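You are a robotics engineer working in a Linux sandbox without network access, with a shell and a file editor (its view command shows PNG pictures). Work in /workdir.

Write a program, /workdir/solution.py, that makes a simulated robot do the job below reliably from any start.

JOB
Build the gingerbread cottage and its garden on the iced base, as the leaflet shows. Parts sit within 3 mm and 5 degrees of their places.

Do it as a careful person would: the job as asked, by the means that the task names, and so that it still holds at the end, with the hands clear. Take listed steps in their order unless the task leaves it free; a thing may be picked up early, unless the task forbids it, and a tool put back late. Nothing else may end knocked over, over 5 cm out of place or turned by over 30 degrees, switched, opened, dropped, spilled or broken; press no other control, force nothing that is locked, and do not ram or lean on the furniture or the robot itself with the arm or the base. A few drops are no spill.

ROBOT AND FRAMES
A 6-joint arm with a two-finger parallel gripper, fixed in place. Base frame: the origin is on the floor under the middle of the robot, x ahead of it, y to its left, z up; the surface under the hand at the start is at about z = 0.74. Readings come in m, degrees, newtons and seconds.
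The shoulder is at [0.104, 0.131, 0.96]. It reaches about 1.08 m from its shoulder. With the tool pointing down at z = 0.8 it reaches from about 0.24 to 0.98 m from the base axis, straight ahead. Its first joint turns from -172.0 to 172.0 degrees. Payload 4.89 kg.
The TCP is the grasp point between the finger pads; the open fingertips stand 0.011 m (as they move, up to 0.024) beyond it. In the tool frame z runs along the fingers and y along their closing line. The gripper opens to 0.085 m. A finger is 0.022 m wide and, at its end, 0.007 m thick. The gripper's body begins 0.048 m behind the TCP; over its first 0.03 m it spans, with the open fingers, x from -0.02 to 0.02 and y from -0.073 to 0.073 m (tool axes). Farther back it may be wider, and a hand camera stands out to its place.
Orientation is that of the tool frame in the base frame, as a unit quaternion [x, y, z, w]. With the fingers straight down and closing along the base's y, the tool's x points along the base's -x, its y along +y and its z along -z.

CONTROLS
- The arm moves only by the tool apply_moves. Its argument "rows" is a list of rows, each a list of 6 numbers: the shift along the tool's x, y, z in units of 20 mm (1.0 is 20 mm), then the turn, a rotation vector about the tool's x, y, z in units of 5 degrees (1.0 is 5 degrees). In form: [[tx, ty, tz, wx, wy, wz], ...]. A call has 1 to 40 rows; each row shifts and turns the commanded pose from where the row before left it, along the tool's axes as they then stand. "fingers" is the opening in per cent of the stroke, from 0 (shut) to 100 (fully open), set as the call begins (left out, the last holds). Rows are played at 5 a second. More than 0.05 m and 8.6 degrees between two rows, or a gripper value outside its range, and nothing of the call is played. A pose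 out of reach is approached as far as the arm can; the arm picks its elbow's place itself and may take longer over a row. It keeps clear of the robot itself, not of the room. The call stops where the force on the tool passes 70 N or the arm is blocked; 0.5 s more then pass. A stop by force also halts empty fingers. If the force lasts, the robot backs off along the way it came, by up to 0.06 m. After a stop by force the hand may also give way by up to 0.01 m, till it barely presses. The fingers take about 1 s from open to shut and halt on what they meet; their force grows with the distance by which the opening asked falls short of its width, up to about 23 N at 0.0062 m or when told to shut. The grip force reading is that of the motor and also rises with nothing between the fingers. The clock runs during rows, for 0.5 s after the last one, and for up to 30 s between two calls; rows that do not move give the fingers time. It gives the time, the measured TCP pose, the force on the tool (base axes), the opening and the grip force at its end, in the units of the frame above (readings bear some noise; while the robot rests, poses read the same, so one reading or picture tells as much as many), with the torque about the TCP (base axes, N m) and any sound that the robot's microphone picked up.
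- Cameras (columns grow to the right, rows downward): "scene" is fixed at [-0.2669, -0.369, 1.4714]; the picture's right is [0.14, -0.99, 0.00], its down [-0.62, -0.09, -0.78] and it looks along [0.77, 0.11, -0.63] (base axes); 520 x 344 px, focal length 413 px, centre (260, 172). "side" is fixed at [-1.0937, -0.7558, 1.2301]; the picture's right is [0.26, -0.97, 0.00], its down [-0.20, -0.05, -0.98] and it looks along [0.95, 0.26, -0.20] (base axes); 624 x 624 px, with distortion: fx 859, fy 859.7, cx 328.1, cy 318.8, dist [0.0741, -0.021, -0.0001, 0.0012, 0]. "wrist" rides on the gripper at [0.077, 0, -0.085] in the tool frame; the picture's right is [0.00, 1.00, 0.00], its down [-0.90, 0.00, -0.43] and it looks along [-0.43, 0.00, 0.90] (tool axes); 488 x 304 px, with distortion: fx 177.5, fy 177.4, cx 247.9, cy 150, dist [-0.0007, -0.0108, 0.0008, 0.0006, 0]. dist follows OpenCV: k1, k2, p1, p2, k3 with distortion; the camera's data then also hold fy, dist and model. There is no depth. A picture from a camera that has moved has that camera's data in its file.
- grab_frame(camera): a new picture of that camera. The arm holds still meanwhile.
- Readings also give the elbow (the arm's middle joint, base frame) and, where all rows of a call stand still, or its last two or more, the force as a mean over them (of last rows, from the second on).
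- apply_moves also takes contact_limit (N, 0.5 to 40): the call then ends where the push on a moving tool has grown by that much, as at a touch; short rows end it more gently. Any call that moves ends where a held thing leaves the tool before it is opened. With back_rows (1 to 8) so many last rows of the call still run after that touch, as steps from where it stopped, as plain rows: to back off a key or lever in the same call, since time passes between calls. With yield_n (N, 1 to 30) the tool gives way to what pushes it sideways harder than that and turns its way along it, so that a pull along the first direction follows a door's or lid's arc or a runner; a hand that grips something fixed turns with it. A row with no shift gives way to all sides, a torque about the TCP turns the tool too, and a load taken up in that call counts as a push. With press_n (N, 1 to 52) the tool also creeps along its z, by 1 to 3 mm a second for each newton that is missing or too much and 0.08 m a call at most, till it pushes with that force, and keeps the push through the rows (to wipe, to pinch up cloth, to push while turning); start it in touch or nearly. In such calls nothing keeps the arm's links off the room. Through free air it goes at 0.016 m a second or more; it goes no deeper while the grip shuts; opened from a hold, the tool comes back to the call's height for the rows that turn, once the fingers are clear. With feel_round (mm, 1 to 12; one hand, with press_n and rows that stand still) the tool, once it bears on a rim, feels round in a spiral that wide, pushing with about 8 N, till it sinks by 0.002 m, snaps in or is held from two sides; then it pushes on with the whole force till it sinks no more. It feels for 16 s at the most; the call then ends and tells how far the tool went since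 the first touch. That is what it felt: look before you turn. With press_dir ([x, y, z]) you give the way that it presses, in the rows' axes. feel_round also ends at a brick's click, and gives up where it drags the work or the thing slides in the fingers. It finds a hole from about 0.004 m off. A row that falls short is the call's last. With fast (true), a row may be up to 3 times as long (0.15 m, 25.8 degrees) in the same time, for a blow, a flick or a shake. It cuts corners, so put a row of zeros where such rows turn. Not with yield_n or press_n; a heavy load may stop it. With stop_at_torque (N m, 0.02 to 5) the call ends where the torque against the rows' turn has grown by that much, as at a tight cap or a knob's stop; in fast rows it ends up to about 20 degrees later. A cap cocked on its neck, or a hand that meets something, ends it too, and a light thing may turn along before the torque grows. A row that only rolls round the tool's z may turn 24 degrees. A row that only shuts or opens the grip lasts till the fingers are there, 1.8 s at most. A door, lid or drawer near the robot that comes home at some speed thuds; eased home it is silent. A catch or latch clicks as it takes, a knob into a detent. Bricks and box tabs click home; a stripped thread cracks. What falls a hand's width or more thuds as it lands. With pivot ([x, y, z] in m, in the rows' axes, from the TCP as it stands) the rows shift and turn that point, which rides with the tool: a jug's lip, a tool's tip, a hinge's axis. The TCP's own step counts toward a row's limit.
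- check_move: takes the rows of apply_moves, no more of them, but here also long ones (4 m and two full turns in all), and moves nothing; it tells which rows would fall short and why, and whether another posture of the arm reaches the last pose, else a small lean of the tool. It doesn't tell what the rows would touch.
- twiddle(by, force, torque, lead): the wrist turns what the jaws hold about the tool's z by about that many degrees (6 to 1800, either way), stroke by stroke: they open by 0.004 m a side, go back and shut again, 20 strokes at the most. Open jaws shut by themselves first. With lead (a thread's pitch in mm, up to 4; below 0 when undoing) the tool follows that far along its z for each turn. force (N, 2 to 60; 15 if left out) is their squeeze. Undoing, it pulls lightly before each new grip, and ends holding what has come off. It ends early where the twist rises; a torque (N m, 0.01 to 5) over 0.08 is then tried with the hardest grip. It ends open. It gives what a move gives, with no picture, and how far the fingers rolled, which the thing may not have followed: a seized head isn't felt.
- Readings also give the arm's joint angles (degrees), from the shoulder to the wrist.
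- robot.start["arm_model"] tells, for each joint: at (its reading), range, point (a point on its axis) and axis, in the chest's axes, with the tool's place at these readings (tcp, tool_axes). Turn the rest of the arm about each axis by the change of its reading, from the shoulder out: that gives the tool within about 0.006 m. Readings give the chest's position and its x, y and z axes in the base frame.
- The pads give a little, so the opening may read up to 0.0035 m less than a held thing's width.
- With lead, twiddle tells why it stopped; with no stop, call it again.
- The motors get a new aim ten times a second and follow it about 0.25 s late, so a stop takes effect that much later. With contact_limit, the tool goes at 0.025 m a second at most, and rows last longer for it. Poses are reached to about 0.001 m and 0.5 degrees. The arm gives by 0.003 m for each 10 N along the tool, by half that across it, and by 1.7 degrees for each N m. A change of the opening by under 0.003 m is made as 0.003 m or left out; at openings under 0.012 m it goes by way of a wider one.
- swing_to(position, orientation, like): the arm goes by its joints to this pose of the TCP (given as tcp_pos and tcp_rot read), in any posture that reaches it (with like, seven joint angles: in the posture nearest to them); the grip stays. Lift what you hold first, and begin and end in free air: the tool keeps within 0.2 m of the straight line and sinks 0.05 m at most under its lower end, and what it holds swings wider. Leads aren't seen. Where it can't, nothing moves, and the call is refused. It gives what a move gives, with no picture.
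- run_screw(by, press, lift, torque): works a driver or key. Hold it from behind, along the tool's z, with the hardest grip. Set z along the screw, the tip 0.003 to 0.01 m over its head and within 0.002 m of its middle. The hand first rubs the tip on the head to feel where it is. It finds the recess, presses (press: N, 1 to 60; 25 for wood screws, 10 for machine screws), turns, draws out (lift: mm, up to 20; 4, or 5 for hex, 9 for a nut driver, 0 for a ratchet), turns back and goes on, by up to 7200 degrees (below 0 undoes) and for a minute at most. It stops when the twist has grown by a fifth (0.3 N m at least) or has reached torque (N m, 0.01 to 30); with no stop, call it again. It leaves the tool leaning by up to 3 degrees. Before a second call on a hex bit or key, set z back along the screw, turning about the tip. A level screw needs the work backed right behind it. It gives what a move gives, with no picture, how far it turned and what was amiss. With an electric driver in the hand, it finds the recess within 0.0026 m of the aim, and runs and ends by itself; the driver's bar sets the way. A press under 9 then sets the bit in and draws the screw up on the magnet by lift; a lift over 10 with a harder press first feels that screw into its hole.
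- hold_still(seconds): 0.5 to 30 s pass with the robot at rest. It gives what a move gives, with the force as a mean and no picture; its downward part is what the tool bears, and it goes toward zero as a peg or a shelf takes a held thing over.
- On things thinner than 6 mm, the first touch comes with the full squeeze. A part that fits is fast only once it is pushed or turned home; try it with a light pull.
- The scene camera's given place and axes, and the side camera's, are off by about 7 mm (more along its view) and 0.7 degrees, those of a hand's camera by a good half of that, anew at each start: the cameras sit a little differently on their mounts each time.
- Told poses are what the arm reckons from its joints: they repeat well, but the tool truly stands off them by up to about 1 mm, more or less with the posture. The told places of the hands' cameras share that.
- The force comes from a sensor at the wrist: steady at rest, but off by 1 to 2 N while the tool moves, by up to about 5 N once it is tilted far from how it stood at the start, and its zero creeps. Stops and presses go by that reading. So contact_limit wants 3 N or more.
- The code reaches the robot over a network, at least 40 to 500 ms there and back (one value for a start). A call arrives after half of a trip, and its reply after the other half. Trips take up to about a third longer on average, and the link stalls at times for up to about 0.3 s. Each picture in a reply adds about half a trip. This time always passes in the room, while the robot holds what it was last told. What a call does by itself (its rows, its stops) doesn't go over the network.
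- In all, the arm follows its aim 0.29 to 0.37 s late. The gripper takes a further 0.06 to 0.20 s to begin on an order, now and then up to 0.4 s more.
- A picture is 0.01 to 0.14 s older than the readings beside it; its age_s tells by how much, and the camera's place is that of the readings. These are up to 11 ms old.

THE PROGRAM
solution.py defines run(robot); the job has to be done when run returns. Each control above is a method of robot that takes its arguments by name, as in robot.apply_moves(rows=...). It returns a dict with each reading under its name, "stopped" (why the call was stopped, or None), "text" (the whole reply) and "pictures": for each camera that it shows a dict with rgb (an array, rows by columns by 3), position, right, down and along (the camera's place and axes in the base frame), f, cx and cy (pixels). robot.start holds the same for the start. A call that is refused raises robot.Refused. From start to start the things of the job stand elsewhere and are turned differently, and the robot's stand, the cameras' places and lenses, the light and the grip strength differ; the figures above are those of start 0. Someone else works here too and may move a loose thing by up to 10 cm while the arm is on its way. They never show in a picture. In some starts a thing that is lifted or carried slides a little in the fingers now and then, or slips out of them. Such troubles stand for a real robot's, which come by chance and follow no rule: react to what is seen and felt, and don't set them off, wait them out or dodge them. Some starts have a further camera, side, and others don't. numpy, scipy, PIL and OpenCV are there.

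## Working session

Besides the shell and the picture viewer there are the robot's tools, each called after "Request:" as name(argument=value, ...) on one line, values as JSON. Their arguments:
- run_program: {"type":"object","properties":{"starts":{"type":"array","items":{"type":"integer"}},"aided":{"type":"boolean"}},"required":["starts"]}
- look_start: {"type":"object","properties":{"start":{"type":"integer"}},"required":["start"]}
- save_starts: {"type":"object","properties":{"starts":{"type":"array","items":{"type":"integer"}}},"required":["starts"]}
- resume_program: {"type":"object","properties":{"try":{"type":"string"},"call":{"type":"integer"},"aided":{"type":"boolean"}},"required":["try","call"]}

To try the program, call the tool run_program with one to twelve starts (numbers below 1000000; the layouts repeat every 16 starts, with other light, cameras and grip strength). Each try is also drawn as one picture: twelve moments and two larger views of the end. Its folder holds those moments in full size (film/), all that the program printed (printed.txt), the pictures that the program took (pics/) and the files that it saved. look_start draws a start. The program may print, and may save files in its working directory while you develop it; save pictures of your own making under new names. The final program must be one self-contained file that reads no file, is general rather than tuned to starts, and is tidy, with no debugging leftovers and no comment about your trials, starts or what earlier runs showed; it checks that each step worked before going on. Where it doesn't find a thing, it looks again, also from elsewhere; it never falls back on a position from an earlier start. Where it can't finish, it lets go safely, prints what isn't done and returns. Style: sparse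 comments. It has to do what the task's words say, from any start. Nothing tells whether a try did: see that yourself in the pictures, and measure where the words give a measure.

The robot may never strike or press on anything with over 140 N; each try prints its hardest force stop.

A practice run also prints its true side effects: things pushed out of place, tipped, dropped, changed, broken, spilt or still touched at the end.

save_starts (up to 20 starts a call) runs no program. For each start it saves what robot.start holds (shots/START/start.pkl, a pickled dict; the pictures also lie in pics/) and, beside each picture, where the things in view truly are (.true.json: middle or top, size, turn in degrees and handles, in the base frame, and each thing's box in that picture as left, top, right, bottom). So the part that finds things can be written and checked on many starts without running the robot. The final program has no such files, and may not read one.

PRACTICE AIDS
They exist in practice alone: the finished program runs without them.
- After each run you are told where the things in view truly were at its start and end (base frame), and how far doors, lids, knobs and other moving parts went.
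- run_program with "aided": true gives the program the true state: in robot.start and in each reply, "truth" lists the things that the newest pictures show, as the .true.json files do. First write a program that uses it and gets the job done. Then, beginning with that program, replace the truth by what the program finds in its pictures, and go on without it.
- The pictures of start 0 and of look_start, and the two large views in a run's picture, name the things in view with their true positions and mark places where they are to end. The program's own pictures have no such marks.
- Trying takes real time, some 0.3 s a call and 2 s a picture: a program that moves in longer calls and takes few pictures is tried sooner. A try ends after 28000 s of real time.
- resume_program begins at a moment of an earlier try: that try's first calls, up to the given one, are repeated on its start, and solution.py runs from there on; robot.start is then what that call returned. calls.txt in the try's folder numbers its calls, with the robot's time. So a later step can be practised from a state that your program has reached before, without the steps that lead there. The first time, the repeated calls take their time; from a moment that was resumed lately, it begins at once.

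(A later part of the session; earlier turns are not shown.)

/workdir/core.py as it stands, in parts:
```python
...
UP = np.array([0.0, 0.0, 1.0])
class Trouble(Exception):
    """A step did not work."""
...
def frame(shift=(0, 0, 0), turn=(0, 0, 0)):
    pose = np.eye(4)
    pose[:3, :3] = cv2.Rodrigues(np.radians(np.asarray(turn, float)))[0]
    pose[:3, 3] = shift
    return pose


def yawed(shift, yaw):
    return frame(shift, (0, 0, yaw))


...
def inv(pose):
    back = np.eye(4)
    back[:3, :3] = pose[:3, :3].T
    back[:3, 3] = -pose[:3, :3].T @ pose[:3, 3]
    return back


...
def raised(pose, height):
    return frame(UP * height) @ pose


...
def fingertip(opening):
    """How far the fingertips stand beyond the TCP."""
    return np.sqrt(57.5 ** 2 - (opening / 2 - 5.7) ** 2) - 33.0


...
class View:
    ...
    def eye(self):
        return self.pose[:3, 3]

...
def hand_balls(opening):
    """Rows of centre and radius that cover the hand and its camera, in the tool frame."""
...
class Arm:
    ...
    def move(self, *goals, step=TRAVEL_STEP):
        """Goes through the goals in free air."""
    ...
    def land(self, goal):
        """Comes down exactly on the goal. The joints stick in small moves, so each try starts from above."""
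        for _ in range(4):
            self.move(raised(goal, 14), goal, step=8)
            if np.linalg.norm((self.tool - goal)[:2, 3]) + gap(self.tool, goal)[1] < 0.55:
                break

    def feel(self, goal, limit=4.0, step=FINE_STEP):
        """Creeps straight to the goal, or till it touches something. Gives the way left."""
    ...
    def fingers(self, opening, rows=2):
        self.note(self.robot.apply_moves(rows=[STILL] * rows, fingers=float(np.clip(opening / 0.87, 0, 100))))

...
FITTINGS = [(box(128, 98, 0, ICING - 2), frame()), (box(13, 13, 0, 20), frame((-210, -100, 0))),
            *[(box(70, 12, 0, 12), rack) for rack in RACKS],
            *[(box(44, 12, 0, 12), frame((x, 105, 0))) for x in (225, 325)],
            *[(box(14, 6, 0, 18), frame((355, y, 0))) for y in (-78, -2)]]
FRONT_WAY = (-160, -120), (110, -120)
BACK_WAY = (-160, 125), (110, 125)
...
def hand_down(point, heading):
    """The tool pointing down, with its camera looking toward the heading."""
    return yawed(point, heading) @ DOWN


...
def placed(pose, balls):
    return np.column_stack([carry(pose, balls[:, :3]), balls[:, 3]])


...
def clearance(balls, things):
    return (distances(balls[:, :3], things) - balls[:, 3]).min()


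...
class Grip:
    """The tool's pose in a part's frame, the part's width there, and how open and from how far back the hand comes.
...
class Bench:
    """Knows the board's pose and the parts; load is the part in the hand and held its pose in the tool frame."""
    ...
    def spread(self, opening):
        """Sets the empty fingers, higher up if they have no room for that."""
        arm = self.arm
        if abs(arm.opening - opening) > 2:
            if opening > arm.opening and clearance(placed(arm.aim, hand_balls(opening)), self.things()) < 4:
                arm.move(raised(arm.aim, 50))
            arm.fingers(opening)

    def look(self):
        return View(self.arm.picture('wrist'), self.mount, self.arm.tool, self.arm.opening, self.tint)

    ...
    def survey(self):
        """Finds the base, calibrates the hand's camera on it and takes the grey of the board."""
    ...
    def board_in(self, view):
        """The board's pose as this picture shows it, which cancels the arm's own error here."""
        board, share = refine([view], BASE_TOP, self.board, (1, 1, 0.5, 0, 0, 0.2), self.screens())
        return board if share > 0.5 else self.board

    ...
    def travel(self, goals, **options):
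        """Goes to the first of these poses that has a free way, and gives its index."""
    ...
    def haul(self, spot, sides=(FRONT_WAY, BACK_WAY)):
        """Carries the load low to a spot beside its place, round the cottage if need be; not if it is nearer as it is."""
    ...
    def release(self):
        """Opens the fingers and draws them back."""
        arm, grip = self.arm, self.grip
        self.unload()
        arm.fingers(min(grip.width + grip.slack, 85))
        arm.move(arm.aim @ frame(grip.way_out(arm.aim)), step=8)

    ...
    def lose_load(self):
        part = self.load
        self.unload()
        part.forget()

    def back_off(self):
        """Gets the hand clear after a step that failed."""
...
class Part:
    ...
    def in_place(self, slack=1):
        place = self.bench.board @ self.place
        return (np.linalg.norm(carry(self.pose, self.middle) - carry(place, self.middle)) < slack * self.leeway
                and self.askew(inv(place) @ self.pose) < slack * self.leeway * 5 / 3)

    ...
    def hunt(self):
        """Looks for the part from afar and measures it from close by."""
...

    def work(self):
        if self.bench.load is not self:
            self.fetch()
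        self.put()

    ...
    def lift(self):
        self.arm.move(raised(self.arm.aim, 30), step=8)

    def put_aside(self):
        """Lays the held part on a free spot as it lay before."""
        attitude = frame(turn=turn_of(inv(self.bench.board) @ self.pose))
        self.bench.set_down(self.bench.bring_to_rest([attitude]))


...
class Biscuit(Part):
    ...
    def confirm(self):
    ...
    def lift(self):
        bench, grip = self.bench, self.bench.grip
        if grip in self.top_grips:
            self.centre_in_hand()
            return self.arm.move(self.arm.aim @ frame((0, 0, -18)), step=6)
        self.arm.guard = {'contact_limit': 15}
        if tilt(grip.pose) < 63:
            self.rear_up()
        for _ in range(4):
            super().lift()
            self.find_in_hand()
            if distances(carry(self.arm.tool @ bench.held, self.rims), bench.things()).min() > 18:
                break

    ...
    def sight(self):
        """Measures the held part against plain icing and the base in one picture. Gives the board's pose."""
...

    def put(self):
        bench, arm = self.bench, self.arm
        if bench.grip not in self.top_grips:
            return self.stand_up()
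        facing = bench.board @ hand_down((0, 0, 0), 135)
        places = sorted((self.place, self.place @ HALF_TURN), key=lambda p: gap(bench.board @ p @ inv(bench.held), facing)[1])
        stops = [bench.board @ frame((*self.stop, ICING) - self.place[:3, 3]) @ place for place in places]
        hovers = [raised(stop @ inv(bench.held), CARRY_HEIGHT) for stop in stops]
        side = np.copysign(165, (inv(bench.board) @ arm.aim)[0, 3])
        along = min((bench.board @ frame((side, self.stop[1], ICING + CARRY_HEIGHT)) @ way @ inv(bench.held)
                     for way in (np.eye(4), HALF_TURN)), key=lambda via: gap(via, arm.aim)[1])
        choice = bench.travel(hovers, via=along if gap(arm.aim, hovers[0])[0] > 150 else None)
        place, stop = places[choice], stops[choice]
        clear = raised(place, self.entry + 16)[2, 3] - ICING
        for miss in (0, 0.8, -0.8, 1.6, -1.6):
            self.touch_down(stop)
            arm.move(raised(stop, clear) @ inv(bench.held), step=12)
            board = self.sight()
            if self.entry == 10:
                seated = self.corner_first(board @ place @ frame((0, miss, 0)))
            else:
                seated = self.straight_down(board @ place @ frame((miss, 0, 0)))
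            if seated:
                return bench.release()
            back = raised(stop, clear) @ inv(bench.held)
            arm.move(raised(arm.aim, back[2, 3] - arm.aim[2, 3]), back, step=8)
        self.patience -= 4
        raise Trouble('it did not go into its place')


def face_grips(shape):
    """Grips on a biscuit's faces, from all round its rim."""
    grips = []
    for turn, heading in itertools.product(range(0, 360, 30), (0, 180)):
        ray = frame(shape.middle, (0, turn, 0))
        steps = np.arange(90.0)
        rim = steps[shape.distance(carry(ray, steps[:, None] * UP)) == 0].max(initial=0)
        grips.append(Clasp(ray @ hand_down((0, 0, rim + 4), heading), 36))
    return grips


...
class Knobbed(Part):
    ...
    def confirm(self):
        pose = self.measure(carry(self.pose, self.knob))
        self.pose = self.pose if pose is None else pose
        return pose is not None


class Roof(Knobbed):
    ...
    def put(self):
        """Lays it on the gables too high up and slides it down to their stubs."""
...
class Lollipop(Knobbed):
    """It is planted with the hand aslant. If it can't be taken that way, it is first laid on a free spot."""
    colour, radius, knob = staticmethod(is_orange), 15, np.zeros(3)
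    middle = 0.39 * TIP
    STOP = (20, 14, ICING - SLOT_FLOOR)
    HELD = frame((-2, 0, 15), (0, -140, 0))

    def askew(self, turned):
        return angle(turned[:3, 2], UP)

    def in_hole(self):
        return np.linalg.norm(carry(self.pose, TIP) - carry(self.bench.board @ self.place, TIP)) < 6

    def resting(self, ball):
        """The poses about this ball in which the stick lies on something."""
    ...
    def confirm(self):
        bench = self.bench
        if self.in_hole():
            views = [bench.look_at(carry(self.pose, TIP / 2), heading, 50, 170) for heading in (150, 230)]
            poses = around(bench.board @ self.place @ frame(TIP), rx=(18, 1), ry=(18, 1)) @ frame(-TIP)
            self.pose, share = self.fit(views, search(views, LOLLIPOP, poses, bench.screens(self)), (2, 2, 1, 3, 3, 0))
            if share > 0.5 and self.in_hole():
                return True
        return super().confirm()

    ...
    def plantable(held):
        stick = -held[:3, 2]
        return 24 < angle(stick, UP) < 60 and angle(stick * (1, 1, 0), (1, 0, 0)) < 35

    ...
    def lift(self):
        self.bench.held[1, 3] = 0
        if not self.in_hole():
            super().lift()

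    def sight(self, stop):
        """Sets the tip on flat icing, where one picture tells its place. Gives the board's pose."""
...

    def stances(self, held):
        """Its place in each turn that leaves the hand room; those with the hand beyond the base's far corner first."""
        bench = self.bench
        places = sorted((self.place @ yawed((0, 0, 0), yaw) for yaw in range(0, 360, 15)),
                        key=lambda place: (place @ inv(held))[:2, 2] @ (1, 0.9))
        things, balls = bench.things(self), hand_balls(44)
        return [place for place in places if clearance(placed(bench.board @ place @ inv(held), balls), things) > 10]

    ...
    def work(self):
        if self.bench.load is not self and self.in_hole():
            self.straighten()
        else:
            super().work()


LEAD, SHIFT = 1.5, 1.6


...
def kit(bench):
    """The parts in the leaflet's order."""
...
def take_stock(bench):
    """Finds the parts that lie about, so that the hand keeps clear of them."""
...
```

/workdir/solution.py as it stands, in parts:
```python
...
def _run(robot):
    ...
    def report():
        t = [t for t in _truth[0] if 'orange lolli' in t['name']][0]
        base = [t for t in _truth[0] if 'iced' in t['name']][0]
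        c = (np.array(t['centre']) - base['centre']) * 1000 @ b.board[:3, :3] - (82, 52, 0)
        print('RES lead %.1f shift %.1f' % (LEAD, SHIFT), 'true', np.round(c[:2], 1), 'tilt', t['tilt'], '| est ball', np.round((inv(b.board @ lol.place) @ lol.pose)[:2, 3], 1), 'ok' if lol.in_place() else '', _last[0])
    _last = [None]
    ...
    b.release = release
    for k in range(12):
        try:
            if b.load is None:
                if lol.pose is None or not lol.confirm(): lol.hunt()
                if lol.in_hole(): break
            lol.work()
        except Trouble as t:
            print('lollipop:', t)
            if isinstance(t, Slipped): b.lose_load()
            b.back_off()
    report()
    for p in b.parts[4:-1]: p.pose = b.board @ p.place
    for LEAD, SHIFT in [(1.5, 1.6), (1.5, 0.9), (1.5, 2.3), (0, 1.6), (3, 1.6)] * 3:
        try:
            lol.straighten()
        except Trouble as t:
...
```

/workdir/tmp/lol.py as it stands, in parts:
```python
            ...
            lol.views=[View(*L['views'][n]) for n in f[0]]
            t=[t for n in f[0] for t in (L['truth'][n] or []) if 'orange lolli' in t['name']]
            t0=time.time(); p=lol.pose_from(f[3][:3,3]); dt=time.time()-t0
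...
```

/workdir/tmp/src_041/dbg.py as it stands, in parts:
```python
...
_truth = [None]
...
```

```bash
cd /workdir; cat src/10_geometry.py src/30_arm.py
```

```text
"""Builds the gingerbread cottage and its garden. Lengths are in mm, angles in degrees.

The board frame has its origin on the board under the middle of the iced base, x toward the
garden, y toward the back of the cottage and z up.
"""
import contextlib
import copy
import itertools

import cv2
import numpy as np
from scipy.optimize import least_squares
from scipy.spatial.transform import Rotation

UP = np.array([0.0, 0.0, 1.0])


class Trouble(Exception):
    """A step did not work."""


class Slipped(Trouble):
    """The held part has left the fingers."""


# ---------------------------------------------------------------- poses

def frame(shift=(0, 0, 0), turn=(0, 0, 0)):
    pose = np.eye(4)
    pose[:3, :3] = cv2.Rodrigues(np.radians(np.asarray(turn, float)))[0]
    pose[:3, 3] = shift
    return pose


def yawed(shift, yaw):
    return frame(shift, (0, 0, yaw))


def from_axes(origin, x, z):
    z = unit(z)
    y = unit(np.cross(z, x))
    pose = frame(origin)
    pose[:3, :3] = np.column_stack([np.cross(y, z), y, z])
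    return pose


def levelled(pose):
    """The pose, rolled about its y till its x is level."""
    x = np.cross(pose[:3, 1], UP)
    return from_axes(pose[:3, 3], x, np.cross(x, pose[:3, 1]))


def inv(pose):
    back = np.eye(4)
    back[:3, :3] = pose[:3, :3].T
    back[:3, 3] = -pose[:3, :3].T @ pose[:3, 3]
    return back


def carry(pose, points):
    return np.asarray(points, float) @ pose[:3, :3].T + pose[:3, 3]


def turn_of(pose):
    return Rotation.from_matrix(pose[:3, :3]).as_rotvec(degrees=True)


def raised(pose, height):
    return frame(UP * height) @ pose


def unit(v):
    v = np.asarray(v, float)
    return v / np.maximum(np.linalg.norm(v, axis=-1, keepdims=True), 1e-9)


def gap(a, b):
    """Distance and angle between two poses."""
    return np.linalg.norm(a[:3, 3] - b[:3, 3]), np.linalg.norm(turn_of(inv(a) @ b))


def angle(a, b):
    return np.degrees(np.arccos(np.clip(unit(a) @ unit(b), -1, 1)))


def span(reach, step):
    count = int(round(reach / step))
    return np.arange(-count, count + 1) * step


# ---------------------------------------------------------------- shapes

def line(a, b, spacing=2.0, inset=1.0):
    """Rows of point and tangent along a straight edge."""
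    a, b = np.asarray(a, float), np.asarray(b, float)
    length = np.linalg.norm(b - a)
    if length < 3 * inset:
        return np.zeros((0, 6))
    at = np.linspace(inset, length - inset, max(2, int(length / spacing)))
    way = (b - a) / length
    return np.column_stack([a + at[:, None] * way, np.tile(way, (len(at), 1))])


def ring(centre, axis, radius, count):
    basis = from_axes(centre, np.roll(axis, 1) + (0.3, 0.5, 0.1), axis)[:3, :3]
    turn = np.linspace(0, 2 * np.pi, count, endpoint=False)
    out = np.column_stack([np.cos(turn), np.sin(turn), 0 * turn]) @ basis.T
    return np.column_stack([centre + radius * out, np.cross(basis[:, 2], out)])


class Prism:
    """An outline in x and z, drawn out along y."""
    GRAIN = 0.25

    def __init__(self, outline, half):
        self.outline, self.half = np.array(outline, float), half
        low, high = self.outline.min(0), self.outline.max(0)
        self.low, self.high = np.array([low[0], -half, low[1]]), np.array([high[0], half, high[1]])
        self.middle = (self.low + self.high) / 2
        self.corner = low - 2
        filled = np.zeros(((high - low + 4) / self.GRAIN).astype(int)[::-1] + 1, np.uint8)
        cv2.fillPoly(filled, [np.round((self.outline - self.corner) / self.GRAIN).astype(np.int32)], 1)
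        self.inside = cv2.erode(filled, np.ones((3, 3), np.uint8)) > 0
        self.outside = cv2.distanceTransform(1 - filled, cv2.DIST_L2, 5) * self.GRAIN
        rims = []
        for before, here, after in zip(np.roll(self.outline, 1, 0), self.outline, np.roll(self.outline, -1, 0)):
            rims += [line((here[0], y, here[1]), (after[0], y, after[1])) for y in (-half, half)]
            if unit(here - before) @ unit(after - here) < 0.6:
                rims.append(line((here[0], -half, here[1]), (here[0], half, here[1]), min(2.0, half / 5)))
        self.rims = np.vstack(rims)

    def edges(self, eye):
        return self.rims[~self.hides(self.rims[:, :3], eye)]

    def face(self, spacing):
        """Evenly spread points of the middle plane."""
        xs, zs = (self.middle[k] + span(self.high[k] - self.middle[k] - spacing / 2, spacing) for k in (0, 2))
        points = np.array([(x, 0, z) for x in xs for z in zs])
        return points[self.inside[self.cell(points)]]

    def cell(self, points):
        index = np.round((points[..., ::2] - self.corner) / self.GRAIN).astype(int)
        index = np.clip(index, 0, np.array(self.inside.shape[::-1]) - 1)
        return index[..., 1], index[..., 0]

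    def hides(self, points, eye):
        ray = eye - points
        ray = np.where(abs(ray) < 1e-6, 1e-6, ray)
        ends = np.stack([(self.low + 0.02 - points) / ray, (self.high - 0.02 - points) / ray])
        enter, leave = np.maximum(ends.min(0).max(1), 0), np.minimum(ends.max(0).min(1), 1)
        at = enter[:, None] + (leave - enter)[:, None] * np.linspace(0, 1, 40)
        samples = points[:, None] + at[..., None] * ray[:, None]
        return (leave > enter) & self.inside[self.cell(samples)].any(1)

    def distance(self, points):
        near = np.clip(points, self.low, self.high)
        return np.hypot(np.linalg.norm(points - near, axis=-1), self.outside[self.cell(near)])


def box(half_x, half_y, bottom, top):
    return Prism([(-half_x, bottom), (half_x, bottom), (half_x, top), (-half_x, top)], half_y)


def biscuit(right_half):
    return Prism(right_half + [(-x, z) for x, z in right_half[::-1] if x], 3.5)


class Round:
    """Balls (centre, radius) and rods (end, end, radius); their edges depend on the view."""

    def __init__(self, balls=(), rods=()):
        self.balls = [(np.array(c, float), r) for c, r in balls]
        self.rods = [(np.array(a, float), np.array(b, float), r) for a, b, r in rods]

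    def edges(self, eye):
        rims = []
        for centre, radius in self.balls:
            sine = radius / np.linalg.norm(eye - centre)
            way = unit(eye - centre)
            rims.append(ring(centre + way * radius * sine, way, radius * np.sqrt(1 - sine ** 2), 48))
        for a, b, radius in self.rods:
            way = unit(b - a)
            out = eye - a - way * ((eye - a) @ way)
            sine = radius / max(np.linalg.norm(out), radius)
            side = np.cross(way, unit(out)) * np.sqrt(1 - sine ** 2)
            for sign in (-1, 1):
                offset = radius * (unit(out) * sine + sign * side)
                rims.append(line(a + offset, b + offset))
            rims += [ring(end, way, radius, 20) for end in (a, b)]
        rims = np.vstack(rims)
        return rims[~self.hides(rims[:, :3], eye)]

    def distance(self, points):
        apart = [np.linalg.norm(points - centre, axis=-1) - radius for centre, radius in self.balls]
        for a, b, radius in self.rods:
            way, length = unit(b - a), np.linalg.norm(b - a)
            along = (points - a) @ way
            across = np.linalg.norm(points - a - along[..., None] * way, axis=-1)
            apart.append(np.maximum(across - radius, abs(along - length / 2) - length / 2))
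        return np.min(apart, axis=0)

    def hides(self, points, eye):
        samples = points[:, None] + unit(eye - points)[:, None] * np.arange(0.5, 90, 1.5)[:, None]
        return (self.distance(samples) < -0.2).any(1)


class Group:
    """A shape with attachments that hide things and take up room, but show no edges."""

    def __init__(self, main, *others):
        self.main, self.all = main, (main, *others)

    def edges(self, eye):
        rims = self.main.edges(eye)
        return rims[~self.hides(rims[:, :3], eye)]

    def hides(self, points, eye):
        return np.any([shape.hides(points, eye) for shape in self.all], axis=0)

    def distance(self, points):
        return np.min([shape.distance(points) for shape in self.all], axis=0)


class Icing:
    """The edges of the base's white top; the white lies to the left of each tangent."""
    bright_left = True

    def __init__(self):
        rims = [line((-105, -95, ICING), (105, -95, ICING), 5), line((125, -75, ICING), (125, 75, ICING), 5),
                line((105, 95, ICING), (-105, 95, ICING), 5), line((-125, 75, ICING), (-125, -75, ICING), 5)]
        for cut in CUTS:
            cut = np.column_stack([cut, np.full(len(cut), ICING)])
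            rims += [line(a, b, 3, 2) for a, b in zip(cut, np.roll(cut, -1, 0))]
        self.rims = np.vstack(rims + [ring(np.array([*HOLE, ICING]), -UP, 3.4, 12)])

    def edges(self, eye):
        return self.rims


TABLE = 740.0
BOARD_THICKNESS = 10.0
ICING = 18.0
SLOT_FLOOR = 8.0
HOUSE = np.array([-30.0, 5.0])
TREE = np.array([78.0, -35.0])
HOLE = np.array([82.0, 52.0])
CROSS_ARM = np.array([(-4.2, 4.2), (-4.2, 18.7), (4.2, 18.7)])
CUTS = [HOUSE + (x, 0) + np.array([(-4.2, -58.7), (-4.2, 58.7), (4.2, 58.7), (4.2, -58.7)]) for x in (-42, 42)]
CUTS.append(TREE + np.vstack([CROSS_ARM @ yawed((0, 0, 0), 90 * k)[:2, :2] for k in range(4)]))

BASE_TOP = Icing()
WALL = biscuit([(58, 0), (58, 66), (46.2, 66), (44.2, 64), (44.2, 36), (35.8, 36), (35.8, 64), (33.8, 66)])
GABLE = biscuit([(37.8, 0), (37.8, 28), (46.2, 28), (46.2, 0), (60, 0), (60, 52), (70.5, 62.5), (63.5, 69.5),
                 (56, 62), (0, 118)])
TREE_SIDE = [(18, 0), (18, 12), (32, 12), (20, 38), (27, 38), (14.5, 60), (20, 60)]
NOTCHED_TREE = biscuit(TREE_SIDE + [(11.5, 82), (6.2, 82), (4.2, 80), (4.2, 40)])
POINTED_TREE = biscuit([(4.2, 42), (4.2, 0)] + TREE_SIDE + [(0, 104)])
GUMDROP = np.array([0.0, 0.0, 17.0])
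ROOF = Group(box(38, 62, 0, 6), Round(balls=[(GUMDROP, 9)], rods=[((0, 0, 6), GUMDROP, 9)]))
STICK = Round(rods=[((0, -60, 0), (0, 60, 0), 6)])
STRIPE_PITCH = 15.0
BALL = Round(balls=[((0, 0, 0), 14.4)])
TIP = np.array([0.0, 0.0, -66.0])
LOLLIPOP = Round(balls=[((0, 0, 0), 14.4), (TIP + 1.2 * UP, 1.2)], rods=[((0, 0, -14), (0, 0, -61), 2.5)])
NIB = Group(Round(balls=[(2.5 * UP, 2.5)]), Round(rods=[(2.5 * UP, 60 * UP, 2.6)]))


# ---------------------------------------------------------------- the arm

STILL = [0.0] * 6
TRAVEL_STEP = 30.0
FINE_STEP = 3.0


def hand_balls(opening):
    """Rows of centre and radius that cover the hand and its camera, in the tool frame."""
    tip, inner = fingertip(opening), opening / 2
    balls = []
    for side in (-1, 1):
        balls += [(x, side * (inner + y), tip - 0.5, 0.5) for x in (-10.5, -3.5, 3.5, 10.5) for y in (0.5, 6.5)]
        balls += [(x, side * (inner + 4 + 0.2 * back), tip - back, 4)
                  for x in (-7, 0, 7) for back in (4, 10, 16, 22, 28, 34)]
        joint, knuckle = np.array([inner + 22, tip - 48]), np.array([51 + 0.12 * opening, -63 - 0.27 * opening])
        links = [joint + (knuckle - joint) * k for k in np.linspace(-0.15, 1, 6)] + [(inner + 10, tip - 40)]
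        balls += [(x, side * y, z, 9) for x in (-8, 8) for y, z in links]
        balls += [(x, side * (inner / 2 + 10), z, 11) for x in (-9, 9) for z in (-40, -55, -70)]
    balls += [(0, 0, z, 42) for z in range(-92, -250, -25)]
    return np.array(balls + [(86, 0, -102, 28), (55, 0, -128, 22)], float)


def at_ease(joints):
    """Whether the arm is far enough from the robot's body and from its full stretch to move any way."""
    return joints[0] > -98 and joints[3] > 32


class Arm:
    def __init__(self, robot):
        self.robot = robot
        model = robot.start['arm_model']
        chest = np.array(robot.start['chest position']) * 1000
        self.zero, self.limits = np.array(model['at']), np.array(model['range'])
        self.points, self.axes = np.array(model['point']) * 1000 + chest, np.array(model['axis'])
        x_axis, _, z_axis = model['tool_axes']
        self.rest = from_axes(np.array(model['tcp']) * 1000 + chest, x_axis, z_axis)
        self.note(robot.start)
        self.aim = self.tool
        self.holding, self.guard = False, {}

    def note(self, reply):
        self.tool = frame(np.array(reply['tcp_pos']) * 1000,
                          Rotation.from_quat(reply['tcp_rot']).as_rotvec(degrees=True))
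        self.joints = np.array(reply['joint angles'], float)
        self.opening = reply['gripper_width'] * 1000
        self.force = np.array(reply.get('mean force') or reply['wrist_force'], float)
        self.squeeze = reply['gripper_force']
        self.stopped = reply['stopped'] or ('out of reach' if 'out of reach' in reply['text'] else None)

    def chain(self, joints):
        """The tool's pose, and a point and the axis of each joint."""
        pose, points, axes = np.eye(4), [], []
        for turn, point, axis in zip(joints - self.zero, self.points, self.axes):
            points.append(carry(pose, point))
            axes.append(pose[:3, :3] @ axis)
            pose = pose @ frame(point, axis * turn) @ frame(-point)
        return pose @ self.rest, np.array(points), np.array(axes)

    def solve(self, goal, joints):
        for _ in range(12):
            pose, points, axes = self.chain(joints)
            miss = np.r_[goal[:3, 3] - pose[:3, 3], 4 * turn_of(goal @ inv(pose))]
            if np.linalg.norm(miss) < 1:
                within = (joints >= self.limits[:, 0] + 3) & (joints <= self.limits[:, 1] - 3)
                return joints if within[self.axes.any(1)].all() and joints[0] > -106 and joints[3] > 10 else None
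            slope = np.vstack([np.radians(np.cross(axes, pose[:3, 3] - points)).T, 4 * axes.T])
            joints = joints + np.clip(np.linalg.solve(slope.T @ slope + 0.02 * np.eye(7), slope.T @ miss), -25, 25)
        return None

    def link_balls(self, joints):
        tool, points, _ = self.chain(joints)
        links = [(points[3], points[4], 8, 84), (1.3 * points[4] - 0.3 * points[5], points[5], 5, 66),
                 (points[5], carry(tool, (0, 0, -242)), 3, 66)]
        return np.vstack([np.column_stack([np.linspace(a, b, count), np.full(count, radius)]) for a, b, count, radius in links])

    def route(self, start, joints, goal):
        """A straight way to the goal that the joints allow: a function of progress, and stations on it."""
        quaternion = Rotation.from_matrix(goal[:3, :3] @ start[:3, :3].T).as_quat()
        short = (2 * np.degrees(np.arctan2(quaternion[2], quaternion[3])) + 180) % 360 - 180
        lean = turn_of(yawed((0, 0, 0), -short) @ goal @ inv(start))
        shift = goal[:3, 3] - start[:3, 3]
        for yaw in (short, short - np.copysign(360, short)):
            def way(done, yaw=yaw):
                pose = yawed((0, 0, 0), yaw * done) @ frame(turn=lean * done) @ start
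                pose[:3, 3] = start[:3, 3] + shift * done
                return pose

            turn = abs(yaw) + np.linalg.norm(lean)
            stations, now = [], joints
            for done in np.linspace(0, 1, 2 + int(max(turn / 12, np.linalg.norm(shift) / 15)))[1:]:
                now = self.solve(way(done), now)
                if now is None:
                    break
                stations.append((way(done), now))
            else:
                return way, turn, stations
        return None

    def play(self, poses, **options):
        """Rows count from the commanded pose, which no reading tells, so aim keeps track of it."""
        for first in range(0, len(poses), 40):
            batch = poses[first:first + 40]
            steps = [inv(last) @ pose for last, pose in zip([self.aim] + batch, batch)]
            rows = [[float(v) for v in np.r_[step[:3, 3] / 20, turn_of(step) / 5]] for step in steps]
            self.note(self.robot.apply_moves(rows=rows, **options))
            self.aim = self.tool if self.stopped else batch[-1]
            if self.holding and ('left the tool' in (self.stopped or '') or self.squeeze < 0.4):
                raise Slipped('it slipped out of the fingers')
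            if self.stopped:
                return False
        return True

    def move(self, *goals, step=TRAVEL_STEP):
        """Goes through the goals in free air."""
        poses, pose, joints = [], self.aim, self.joints
        for goal in goals:
            found = self.route(pose, joints, goal)
            if found is None:
                raise Trouble('a pose is out of reach')
            way, turn, stations = found
            count = 1 + int(max(turn / 7.5, gap(pose, goal)[0] / step))
            poses += [way(done) for done in np.linspace(0, 1, count + 1)[1:]]
            pose, joints = goal, stations[-1][1]
        if not self.play(poses + [pose], **self.guard):
            raise Trouble('the arm was stopped: ' + self.stopped)
        miss = inv(self.aim) @ self.tool
        self.aim = self.aim @ frame(0.3 * miss[:3, 3], 0.3 * turn_of(miss))

    def land(self, goal):
        """Comes down exactly on the goal. The joints stick in small moves, so each try starts from above."""
        for _ in range(4):
            self.move(raised(goal, 14), goal, step=8)
            if np.linalg.norm((self.tool - goal)[:2, 3]) + gap(self.tool, goal)[1] < 0.55:
                break

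    def feel(self, goal, limit=4.0, step=FINE_STEP):
        """Creeps straight to the goal, or till it touches something. Gives the way left."""
        shift = self.aim[:3, 3] - goal[:3, 3]
        count = 1 + int(np.linalg.norm(shift) / step)
        if self.play([frame(shift * left) @ goal for left in np.linspace(1, 0, count + 1)[1:]], contact_limit=limit):
            return 0.0
        left = (self.tool - goal)[:3, 3] @ unit(shift)
        self.aim = frame(unit(shift) * left) @ goal
        return left

    def fingers(self, opening, rows=2):
        self.note(self.robot.apply_moves(rows=[STILL] * rows, fingers=float(np.clip(opening / 0.87, 0, 100))))

    def picture(self, camera):
        return self.robot.grab_frame(camera=camera)['pictures'][camera]
```

```bash
cd /workdir; grep -n "def fingertip" -A6 src/*.py; cat build.sh; cat src/dbg.py; cat src/20_vision.py | sed -n 1,200p
```

```text
src/20_vision.py:5:def fingertip(opening):
src/20_vision.py-6-    """How far the fingertips stand beyond the TCP."""
src/20_vision.py-7-    return np.sqrt(57.5 ** 2 - (opening / 2 - 5.7) ** 2) - 33.0
src/20_vision.py-8-
src/20_vision.py-9-
src/20_vision.py-10-def finger_hulls(opening):
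src/20_vision.py-11-    """Corner points of the fingers' convex pieces, in the tool frame."""
#!/bin/bash
cd /workdir
cat src/[0-9]*.py > core.py
if [ "$1" = final ]; then cp core.py solution.py; else cat core.py src/dbg.py $1 > solution.py; fi
python3 -c "import solution"


# ---- development only
import pickle, traceback, time, os
_LOG = {'views': [], 'fits': [], 'calls': [], 'held': [], 'truth': []}
_job = [None]
_truth = [None]
def _pic(self, camera):
    r = self.robot.grab_frame(camera=camera)
    _truth[0] = r.get('truth')
    return r['pictures'][camera]
Arm.picture = _pic
def _fmt(pose):
    return '%s %s' % (np.round(pose[:3, 3], 1).tolist(), np.round(turn_of(pose), 1).tolist())
_view_init = View.__init__
def _vi(self, picture, mount=np.eye(4), tool=None, opening=None, tint=1.0):
    _view_init(self, picture, mount, tool, opening, tint)
    self.n = len(_LOG['views'])
    _LOG['views'].append((picture, mount, tool, opening, tint))
    j = _job[0]
    _LOG['held'].append((j.load.name, j.held, _name(j.load.shape)) if j and j.load else None)
    _LOG['truth'].append(_truth[0])
    if j and j.load and _truth[0]:
        ts = [t for t in _truth[0] if j.load.name.split()[-1] in t['name']]
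        if ts:
            t = min(ts, key=lambda t: np.linalg.norm(np.array(t['centre']) * 1000 - tool[:3, 3]))
            print('  T v%d' % self.n, 'true-est', np.round(carry(inv(j.board), np.array(t['centre']) * 1000) - carry(inv(j.board) @ tool @ j.held, j.load.middle), 1), 'tilt', t['tilt'])
View.__init__ = _vi
def _name(shape):
    return [k for k, v in globals().items() if v is shape and k.isupper()][0]
_refine = refine
def refine(views, shape, pose, doubt, *a, **k):
    out = _refine(views, shape, pose, doubt, *a, **k)
    others = a[0] if a else k.get('others', ())
    b = _job[0].board if _job[0].board is not None else np.eye(4)
    pts = [v.project(carry(out[0], v.visible_edges(shape, out[0], others)[:, :3])) for v in views]
    _LOG['fits'].append(([v.n for v in views], _name(shape), pose, out[0], out[1], pts, b))
    print('  fit#%d %s v%s %.2f by %s at %s' % (len(_LOG['fits']) - 1, _name(shape), [v.n for v in views], out[1], _fmt(inv(pose) @ out[0]), _fmt(inv(b) @ out[0])))
    return out
_note = Arm.note
def _nt(self, reply):
    _note(self, reply)
    self.reply = reply
    _LOG['calls'].append({k: v for k, v in reply.items() if k not in ('pictures', 'arm_model')})
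    extra = [l for l in reply['text'].split('\n') if l.split(':')[0] not in ('clock', 'tcp_pos', 'tcp_rot', 'wrist_force', 'mean force', 'torque', 'gripper_width', 'gripper_force', 'joint angles', 'elbow', 'chest position', 'chest axes', "joints allow a turn about the tool's z of", 'stops so far') and 'changed by as much' not in l]
    if extra: print('  !! t=%.1f' % reply['clock'], extra)
Arm.note = _nt
def _wrap(cls, name, post=None):
    f = vars(cls)[name]
    def g(self, *a, **k):
        if post is None: print('==', name, getattr(self, 'name', ''), 't=%.0f' % _job[0].arm.reply['clock'], 'cpu %.0f' % time.process_time(), 'call', len(_LOG['calls']) + len(_LOG['views']) - len(_job[0].first_pictures) - 1)
        r = f(self, *a, **k)
        if post: post(self, r, *a, **k)
        return r
    setattr(cls, name, g)
def _pm(self, r, *goals, **k):
    d, a = gap(self.tool, goals[-1])
    if d > 1.8 or a > 0.7: print('  landed off %.2f mm %.2f deg' % (d, a))
_wrap(Arm, 'move', _pm)
_wrap(Arm, 'feel', lambda self, r, goal, *a, **k: print('  feel left %.2f' % r, np.round((inv(goal) @ self.tool)[:3, 3], 1), 'stop' if self.stopped else '', self.force, 'w %.1f g %.1f' % (self.opening, self.squeeze)))
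_wrap(Bench, 'grasp', lambda self, r, *a, **k: print('  grasped w %.1f g %.1f' % (self.arm.opening, self.arm.squeeze), 'held', _fmt(self.held)))
_wrap(Bench, 'reach', lambda self, r, part, g: r and print('  grip', type(r).__name__, 'w', r.width, _fmt(r.pose), 'tilt %.0f' % tilt(part.pose @ r.pose)))
_wrap(Bench, 'bring_to_rest', lambda self, r, a: print('  rest at', _fmt(inv(self.board) @ r)))
_wrap(Bench, 'survey', lambda self, r: print('  mount', _fmt(self.mount), 'board', _fmt(self.board), 'tint', np.round(self.tint, 2)))
_wrap(Biscuit, 'touch_down', lambda self, r, *a: print('  touch-down: held', _fmt(self.bench.held)))
for _c in (Part, Biscuit, Knobbed, Roof, Stick, Lollipop):
    for _n in list(vars(_c)):
        if _n in ('fetch', 'put', 'hunt', 'confirm', 'put_aside', 'straighten', 'stand_up', 'rear_up'): _wrap(_c, _n)
_job_init = Bench.__init__
def _ji(self, robot):
    _job[0] = self
    _job_init(self, robot)
Bench.__init__ = _ji
_run = run
def run(robot):
    try:
        _run(robot)
    except Exception:
        print(traceback.format_exc())
    finally:
        print(' ' * 2600)
        print('END t=%.0f cpu %.0f views %d' % (_job[0].arm.reply['clock'], time.process_time(), len(_LOG['views'])), 'not done:', [p.name for p in _job[0].parts if not p.done])
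        pickle.dump(_LOG, open('log.pkl', 'wb'))


def _restore(robot, run, done):
    L = pickle.load(open('/workdir/runs/%s/log.pkl' % run, 'rb'))
    bench = Bench(robot)
    bench.mount, bench.board, bench.tint = L['views'][-1][1], L['fits'][-1][6], L['views'][-1][4]
    bench.parts = kit(bench)
    for part in bench.parts[:done]:
        part.pose, part.done = bench.board @ part.place, True
    return bench, L
def _true(bench, key):
    r = bench.arm.robot.grab_frame(camera='scene')
    ts = [t for t in r['truth'] + bench.arm.robot.grab_frame(camera='wrist')['truth'] if key in t['name']]
    t = ts[0]
    print('  TRUE', key, np.round(carry(inv(bench.board), np.array(t['centre']) * 1000), 1), 'tilt', t['tilt'], 'yaw', t['yaw'])
    return t


# ---------------------------------------------------------------- the hand

def fingertip(opening):
    """How far the fingertips stand beyond the TCP."""
    return np.sqrt(57.5 ** 2 - (opening / 2 - 5.7) ** 2) - 33.0


def finger_hulls(opening):
    """Corner points of the fingers' convex pieces, in the tool frame."""
    tip, inner = fingertip(opening), opening / 2
    pieces = [[(11, inner, tip), (11, inner + 8, tip), (11, inner, tip - 38), (11, inner + 16, tip - 30)],
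              [(14, inner + 1, tip - 38), (14, inner + 16, tip - 28), (14, inner + 33, tip - 48),
               (14, inner + 1, tip - 50)],
              [(20, inner + 3, tip - 48), (20, inner + 32, tip - 48), (20, 72, -70), (20, 7, -75)]]
    hulls = [np.array([(sx * x, side * y, z) for x, y, z in piece for sx in (-1, 1)])
             for piece in pieces for side in (-1, 1)]
    return hulls + [np.array(list(itertools.product((-20, 20), (-30, 30), (-48, -75))))]


# ---------------------------------------------------------------- pictures

RANDOM = np.random.default_rng(0)
DISC = cv2.getStructuringElement(cv2.MORPH_ELLIPSE, (5, 5))


class View:
    """A picture with its camera; mount corrects the camera's told pose and tint its colours."""

    def __init__(self, picture, mount=np.eye(4), tool=None, opening=None, tint=1.0):
        axes = Rotation.from_matrix(np.column_stack([picture[k] for k in ('right', 'down', 'along')]))
        self.told = frame(np.array(picture['position']) * 1000, axes.as_rotvec(degrees=True))
        self.pose, self.tool = self.told @ mount, tool
        self.focal = np.array([picture['f'], picture.get('fy', picture['f'])])
        self.centre = np.array([picture['cx'], picture['cy']]) - 0.5
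        self.dist = np.array(picture.get('dist', np.zeros(5)), float)
        self.take((picture['rgb'] * tint).astype(np.float32))
        self.free = np.zeros(self.rgb.shape[:2], np.uint8)
        self.free[3:-3, 3:-3] = 1
        if tool is not None:
            for hull in finger_hulls(opening):
                pixels = np.round(self.project(carry(tool, hull))).astype(np.int32)
                cv2.fillConvexPoly(self.free, cv2.convexHull(pixels), 0)
            self.free = cv2.erode(self.free, np.ones((5, 5), np.uint8))

    def take(self, rgb):
        self.rgb, soft = rgb, cv2.GaussianBlur(rgb, (0, 0), 0.5)
        self.level = cv2.GaussianBlur(rgb.mean(2), (0, 0), 2.5) + 25
        self.slopes = [cv2.Scharr(soft, cv2.CV_32F, *way) / 32 for way in ((1, 0), (0, 1))]

    def unpiped(self):
        """This view without its thin white lines."""
        view = copy.copy(self)
        view.take(cv2.morphologyEx(self.rgb, cv2.MORPH_OPEN, DISC))
        return view

    @property
    def eye(self):
        return self.pose[:3, 3]

    def project(self, points, pose=None):
        local = carry(inv(self.pose if pose is None else pose), points)
        depth = np.maximum(local[..., 2], 1.0)
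        x, y = local[..., 0] / depth, local[..., 1] / depth
        k1, k2, p1, p2, k3 = self.dist
        r2 = np.minimum(x * x + y * y, 3.6)
        radial = 1 + r2 * (k1 + r2 * (k2 + r2 * k3))
        bent = np.stack([x * radial + 2 * p1 * x * y + p2 * (r2 + 2 * x * x),
                         y * radial + p1 * (r2 + 2 * y * y) + 2 * p2 * x * y], -1)
        return np.clip(bent * self.focal + self.centre, -5000, 5000)

    def ray(self, pixel):
        matrix = np.array([[self.focal[0], 0, self.centre[0]], [0, self.focal[1], self.centre[1]], [0, 0, 1]])
        x, y = cv2.undistortPoints(np.array([[pixel]], float), matrix, self.dist)[0, 0]
        return unit(self.pose[:3, :3] @ (x, y, 1))

    def at_height(self, pixel, height):
        ray = self.ray(pixel)
        return self.eye + ray * (height - self.eye[2]) / min(ray[2], -0.05)

    @staticmethod
    def sample(image, pixels, how=cv2.INTER_LINEAR):
        grid = pixels.reshape(-1, pixels.shape[-2], 2).astype(np.float32)
        return cv2.remap(image, grid, None, how).reshape(pixels.shape[:-1] + image.shape[2:])

    def shows(self, pixels):
        return self.sample(self.free, pixels, cv2.INTER_NEAREST) > 0

    def colours(self, points):
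        """Colours at these points, and where they are in plain view."""
        pixels = self.project(points)
        return self.sample(self.rgb, pixels), self.shows(pixels)

    def contrast(self, pixels, normals, signed=False, how=cv2.INTER_LINEAR):
        """Colour change across an edge; signed, it counts only a rise of brightness."""
        change = sum(self.sample(self.slopes[k], pixels, how) * normals[..., k, None] for k in (0, 1))
        return np.maximum(change[..., 1], 0) if signed else np.sqrt((change ** 2).mean(-1))

    def visible_edges(self, shape, pose, others):
        rims = shape.edges(carry(inv(pose), self.eye))
        points = carry(pose, rims[:, :3])
        if not len(points):
            return rims
        keep = self.shows(self.project(points))
        for other, where in others:
            back = inv(where)
            keep &= ~other.hides(carry(back, points), carry(back, self.eye))
        return rims[keep]

    def outline(self, points, tangents):
        """Pixels of edge points and the normals there, to the left of the tangents."""
        pixels = self.project(points)
        way = unit(self.project(points + 0.1 * tangents) - pixels)
        return pixels, way[..., ::-1] * (1, -1)

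    def match(self, shape, pose, others, reach):
        """Model points, with the nearest clear edge in the picture for each."""
        rims = self.visible_edges(shape, pose, others)
        if not len(rims):
            return np.zeros((0, 3)), np.zeros((0, 2)), np.zeros((0, 2)), np.zeros(0)
        pixels, normals = self.outline(carry(pose, rims[:, :3]), rims[:, 3:] @ pose[:3, :3].T)
        offsets = span(reach + 0.25, 0.25)
        profile = self.contrast(pixels[:, None] + offsets[:, None] * normals[:, None], normals[:, None],
                                getattr(shape, 'bright_left', False), cv2.INTER_CUBIC)
        left, middle, right = profile[:, :-2], profile[:, 1:-1], profile[:, 2:]
        peaks = middle * (middle > left) * (middle >= right)
        best = (peaks * np.exp(-(offsets[1:-1] / reach) ** 2)).argmax(1)
        left, middle, right, peak = (a[np.arange(len(best)), best] for a in (left, middle, right, peaks))
        offset = offsets[1 + best] + 0.125 * (right - left) / np.maximum(2 * middle - left - right, 1e-3) * (peak > 0)
        strength = peak / self.sample(self.level, pixels)
        return rims[:, :3], pixels + offset[:, None] * normals, normals, np.clip((strength - 0.015) / 0.06, 0, 1)


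def search(views, shape, poses, others=()):
    """The one of these poses whose edges lie best on the pictures' edges."""
    poses = np.array(poses)
    middle = poses[len(poses) // 2]
    score = np.zeros(len(poses))
    for view in views:
        rims = view.visible_edges(shape, middle, others)
        rims = rims[::max(1, len(rims) // 200)]
        for first in range(0, len(poses) if len(rims) else 0, 2000):
            turns = poses[first:first + 2000, :3, :3].transpose(0, 2, 1)
            points = rims[:, :3] @ turns + poses[first:first + 2000, None, :3, 3]
            pixels, normals = view.outline(points, rims[:, 3:] @ turns)
            strength = view.contrast(pixels, normals, getattr(shape, 'bright_left', False))
            strength = strength / (view.sample(view.level, pixels) + 1) * view.shows(pixels)
            score[first:first + 2000] += (strength / (strength + 0.06)).sum(1)
    return poses[score.argmax()]


def around(pose, **spans):
    """Poses near this one; x, y, z shift along its axes and rx, ry, rz turn about them."""
    steps = [span(*spans[key]) if key in spans else [0.0] for key in ('x', 'y', 'z', 'rx', 'ry', 'rz')]
    steps = np.array(list(itertools.product(*steps)))
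    moves = np.tile(np.eye(4), (len(steps), 1, 1))
    moves[:, :3, 3] = steps[:, :3]
    moves[:, :3, :3] = Rotation.from_rotvec(steps[:, 3:], degrees=True).as_matrix()
    return pose @ moves


def jitter(count, shift, turn):
    moves = np.tile(np.eye(4), (count, 1, 1))
    moves[:, :3, 3] = RANDOM.normal(0, shift, (count, 3))
    moves[:, :3, :3] = Rotation.from_rotvec(RANDOM.normal(0, turn, (count, 3)), degrees=True).as_matrix()
    return moves


def refine(views, shape, pose, doubt, others=(), reaches=(3, 2, 1.5, 1.5), pivot=None):
    """Fits the pose to the edges. Gives the pose and the share of edges that it explains."""
    doubt, pivot = np.array(doubt, float), pose if pivot is None else pivot
    free = doubt > 0
    values = np.zeros(free.sum())

    def moved(values):
        step = np.zeros(6)
        step[free] = values
        return pivot @ frame(step[:3], step[3:]) @ inv(pivot) @ pose

    for reach in reaches:
        matches = [view.match(shape, moved(values), others, reach) for view in views]
        weight = np.concatenate([m[3] for m in matches])
        if weight.sum() < 8:
            return pose, 0.0

        def misses(values):
            now = moved(values)
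            return np.concatenate([((view.project(carry(now, points)) - found) * normals).sum(1)
                                   for view, (points, found, normals, _) in zip(views, matches)])

        for _ in range(4):
            miss = misses(values)
            slope = np.column_stack([(misses(values + step) - miss) / 0.01 for step in 0.01 * np.eye(len(values))])
            trust = weight / (1 + (miss / (0.25 * reach)) ** 2) ** 2
            normal = slope.T @ (slope * trust[:, None]) + np.diag(doubt[free] ** -2)
            values = values - np.linalg.solve(normal, slope.T @ (trust * miss) + values * doubt[free] ** -2)
    return moved(values), float(np.mean((weight > 0.2) & (abs(misses(values)) < 0.8)))
```

```bash
cd /workdir; python3 - <<'E'
import re
p='src/50_parts.py'; s=open(p).read()
a=s.index("    def stances(self, held):"); b=s.index("    def work(self):\n        if self.bench.load is not self and self.in_hole():")
new='''    def put(self):
        bench, arm = self.bench, self.arm
        if not self.plantable(bench.held) or bench.grip.opening < 44:
            return self.put_aside()
        bench.haul((185, 20), (BACK_WAY, FRONT_WAY))
        places = sorted((self.place @ yawed((0, 0, 0), yaw) for yaw in range(0, 360, 15)),
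                        key=lambda place: (place @ inv(bench.held))[0, 2])
        things, balls = bench.things(), hand_balls(44)
        places = [p for p in places if clearance(placed(bench.board @ p @ inv(bench.held), balls), things) > 10]
        stops = [bench.board @ frame(self.STOP) @ place for place in places]
        choice = bench.travel([raised(stop, 20) @ inv(bench.held) for stop in stops])
        board = self.sight(stops[choice])
        for miss in ((0, 0), (3, 0), (-3, 0), (0, 3), (0, -3)):
            goal = board @ frame((*miss, 0)) @ places[choice] @ inv(bench.held)
            arm.move(raised(arm.aim, 8), step=6)
            arm.land(raised(goal, 16))
            if arm.feel(raised(goal, -4), 3) < 7:
                return bench.release()
        self.put_aside()
        raise Trouble('it did not go into its hole')

    def straighten(self):
        """The square hole has play. Eased over from one side till it just leans on the other, the stick stays upright.

        That is done along x and along y in turn, with the ball loose between the fingers.
        """
        bench, arm = self.bench, self.arm
        lean = (inv(bench.board @ self.place) @ self.pose)[:3, 3] * (1, 1, 0)
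        axes = [k for k in np.argsort(abs(lean)) if abs(lean[k]) > 3] or [abs(lean).argmax()]
        bench.spread(self.LOOSE)
        play = arm.opening / 2 - self.RADIUS
        things, balls, pushes = bench.things(self), hand_balls(arm.opening), []
        for axis, aside, turn in itertools.product(axes, (0, 6, -6), (90, -90)):
            way = -np.sign(lean[axis]) * np.eye(3)[axis]
            point = lean + aside * np.cross(UP, way) + (fingertip(arm.opening) - 6) * UP
            start = self.place @ hand_down(point, 90 * axis + turn)
            end = frame((abs(lean[axis]) + play + PAST) * way) @ start
            if min(clearance(placed(bench.board @ pose, balls), things) for pose in (start, end)) > 3:
                pushes.append((start, end, way))
        start, end, way = pushes[bench.travel([bench.board @ raised(start, 30) for start, _, _ in pushes])]
        board = bench.board_in(bench.look())
        if arm.feel(board @ start, 3):
            raise Trouble('the fingers met something')
        arm.move(board @ frame(-3 * way) @ end, step=1.5)
        lag = (end - inv(board) @ arm.tool)[:3, 3] @ way - 3
        arm.move(board @ frame(lag * way) @ end, step=1)
        _note_push(way, lag, (inv(board) @ arm.tool - end)[:3, 3])
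        arm.move(board @ frame(-play * way) @ end, step=1.5)
        arm.move(raised(arm.aim, 35), step=8)

'''
s=s[:a]+new+s[b:]
s=s.replace("    HELD = frame((-2, 0, 15), (0, -140, 0))\n","    RADIUS, LOOSE = 14.4, 36\n")
s=s.replace('''        if self.in_hole():
            return [Grip(inv(self.place) @ place @ inv(self.HELD), 28.5, 44, 40) for place in self.stances(self.HELD)]
''','')
s=s.replace('''        if not self.in_hole():
            super().lift()
''','''        super().lift()
''')
s=s.replace("LEAD, SHIFT = 1.5, 1.6\n","PAST = 1.6\n\n\ndef _note_push(way, lag, miss):\n    print('  PUSH way', way[:2], 'past', PAST, 'lag %.2f' % lag, 'miss', np.round(miss, 2), 'along %.2f' % (miss @ way))\n")
open(p,'w').write(s)
E
cat > tmp/lodge.py <<'E'
def _run(robot):
    global PAST
    b = Bench(robot); arm = b.arm
    b.survey(); b.parts = kit(b)
    take_stock(b)
    lol = b.parts[-1]
    def report():
        t = [t for t in _truth[0] if 'orange lolli' in t['name']][0]
        base = [t for t in _truth[0] if 'iced' in t['name']][0]
        c = (np.array(t['centre']) - base['centre']) * 1000 @ b.board[:3, :3] - (82, 52, 0)
        print('RES true', np.round(c[:2], 1), 'tilt', t['tilt'], '| est ball', np.round((inv(b.board @ lol.place) @ lol.pose)[:2, 3], 1), 'ok' if lol.in_place(1.3) else '')
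    for k in range(12):
        try:
            if b.load is None:
                if lol.pose is None or not lol.confirm(): lol.hunt()
                if lol.in_hole(): break
            lol.work()
        except Trouble as t:
            print('lollipop:', t)
            if isinstance(t, Slipped): b.lose_load()
            b.back_off()
    report()
    things = b.things
    b.things = lambda *but: things(*but) + [(p.shape, b.board @ p.place) for p in b.parts[:-1]]
    for PAST in [1.6, 1.0, 2.2, 1.6, 1.3] * 5:
        try:
            lol.straighten()
        except Trouble as t:
            print('lollipop:', t); b.back_off()
        lol.confirm(); report()
E
./build.sh tmp/lodge.py
cat > tmp/clr.py <<'E'
from core import *
class B: pass
b=B(); b.board=np.eye(4); b.arm=None
parts=kit(b)
things=[(p.shape,p.place) for p in parts[:-1]]+FITTINGS
place=parts[-1].place
balls=hand_balls(36); play=3.6
for lean in [(-11.7,-11.7),(-11.7,-1.6),(-11.7,1.6),(-11.7,11),(11,-11.7),(1.6,-11.7),(-1.6,-11.7),(11,-1.6),(11,11),(-1.6,11)]:
    lean=np.r_[lean,0]
    for axis in (0,1):
        if abs(lean[axis])<3: continue
        out=[]
        for aside,turn in itertools.product((0,6,-6),(90,-90)):
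            way=-np.sign(lean[axis])*np.eye(3)[axis]
            point=lean+aside*np.cross(UP,way)+(fingertip(36)-6)*UP
            start=place@hand_down(point,90*axis+turn)
            end=frame((abs(lean[axis])+play+1.6)*way)@start
            out.append(round(min(clearance(placed(p,balls),things) for p in (start,end)),1))
        print(lean,axis,out)
E
PYTHONPATH=. python3 tmp/clr.py
```

```text
Traceback (most recent call last):
  File "/workdir/tmp/clr.py", line 1, in <module>
    from core import *
  File "/workdir/core.py", line 10, in <module>
    import cv2
ModuleNotFoundError: No module named 'cv2'
```

```bash
cd /workdir; PYTHONPATH=.:$PYTHONPATH python3 tmp/clr.py
```

```text
[-11.7 -11.7   0. ] 0 [np.float64(1.2), np.float64(1.2), np.float64(1.2), np.float64(1.2), np.float64(1.2), np.float64(1.2)]
[-11.7 -11.7   0. ] 1 [np.float64(18.8), np.float64(18.6), np.float64(14.8), np.float64(14.8), np.float64(19.0), np.float64(19.0)]
[-11.7  -1.6   0. ] 0 [np.float64(1.2), np.float64(1.2), np.float64(1.3), np.float64(1.3), np.float64(1.2), np.float64(1.2)]
[-11.7   1.6   0. ] 0 [np.float64(1.2), np.float64(1.2), np.float64(2.6), np.float64(2.6), np.float64(1.2), np.float64(1.2)]
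[-11.7  11.    0. ] 0 [np.float64(5.1), np.float64(5.1), np.float64(10.0), np.float64(10.0), np.float64(1.4), np.float64(1.4)]
[-11.7  11.    0. ] 1 [np.float64(19.0), np.float64(18.6), np.float64(21.0), np.float64(20.6), np.float64(13.1), np.float64(13.1)]
[ 11.  -11.7   0. ] 0 [np.float64(7.4), np.float64(7.4), np.float64(7.4), np.float64(7.4), np.float64(7.4), np.float64(7.4)]
[ 11.  -11.7   0. ] 1 [np.float64(19.1), np.float64(19.1), np.float64(18.8), np.float64(18.8), np.float64(20.4), np.float64(20.4)]
[  1.6 -11.7   0. ] 1 [np.float64(18.8), np.float64(18.8), np.float64(19.1), np.float64(19.1), np.float64(18.8), np.float64(18.8)]
[ -1.6 -11.7   0. ] 1 [np.float64(18.9), np.float64(18.9), np.float64(18.8), np.float64(18.8), np.float64(18.8), np.float64(18.8)]
[11.  -1.6  0. ] 0 [np.float64(7.4), np.float64(7.4), np.float64(7.4), np.float64(7.4), np.float64(7.4), np.float64(7.4)]
[11 11  0] 0 [np.float64(9.6), np.float64(9.6), np.float64(7.5), np.float64(7.5), np.float64(13.6), np.float64(13.6)]
[11 11  0] 1 [np.float64(21.0), np.float64(21.0), np.float64(22.3), np.float64(22.3), np.float64(20.8), np.float64(20.8)]
[-1.6 11.   0. ] 1 [np.float64(20.9), np.float64(20.9), np.float64(20.8), np.float64(20.8), np.float64(20.8), np.float64(19.9)]
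```

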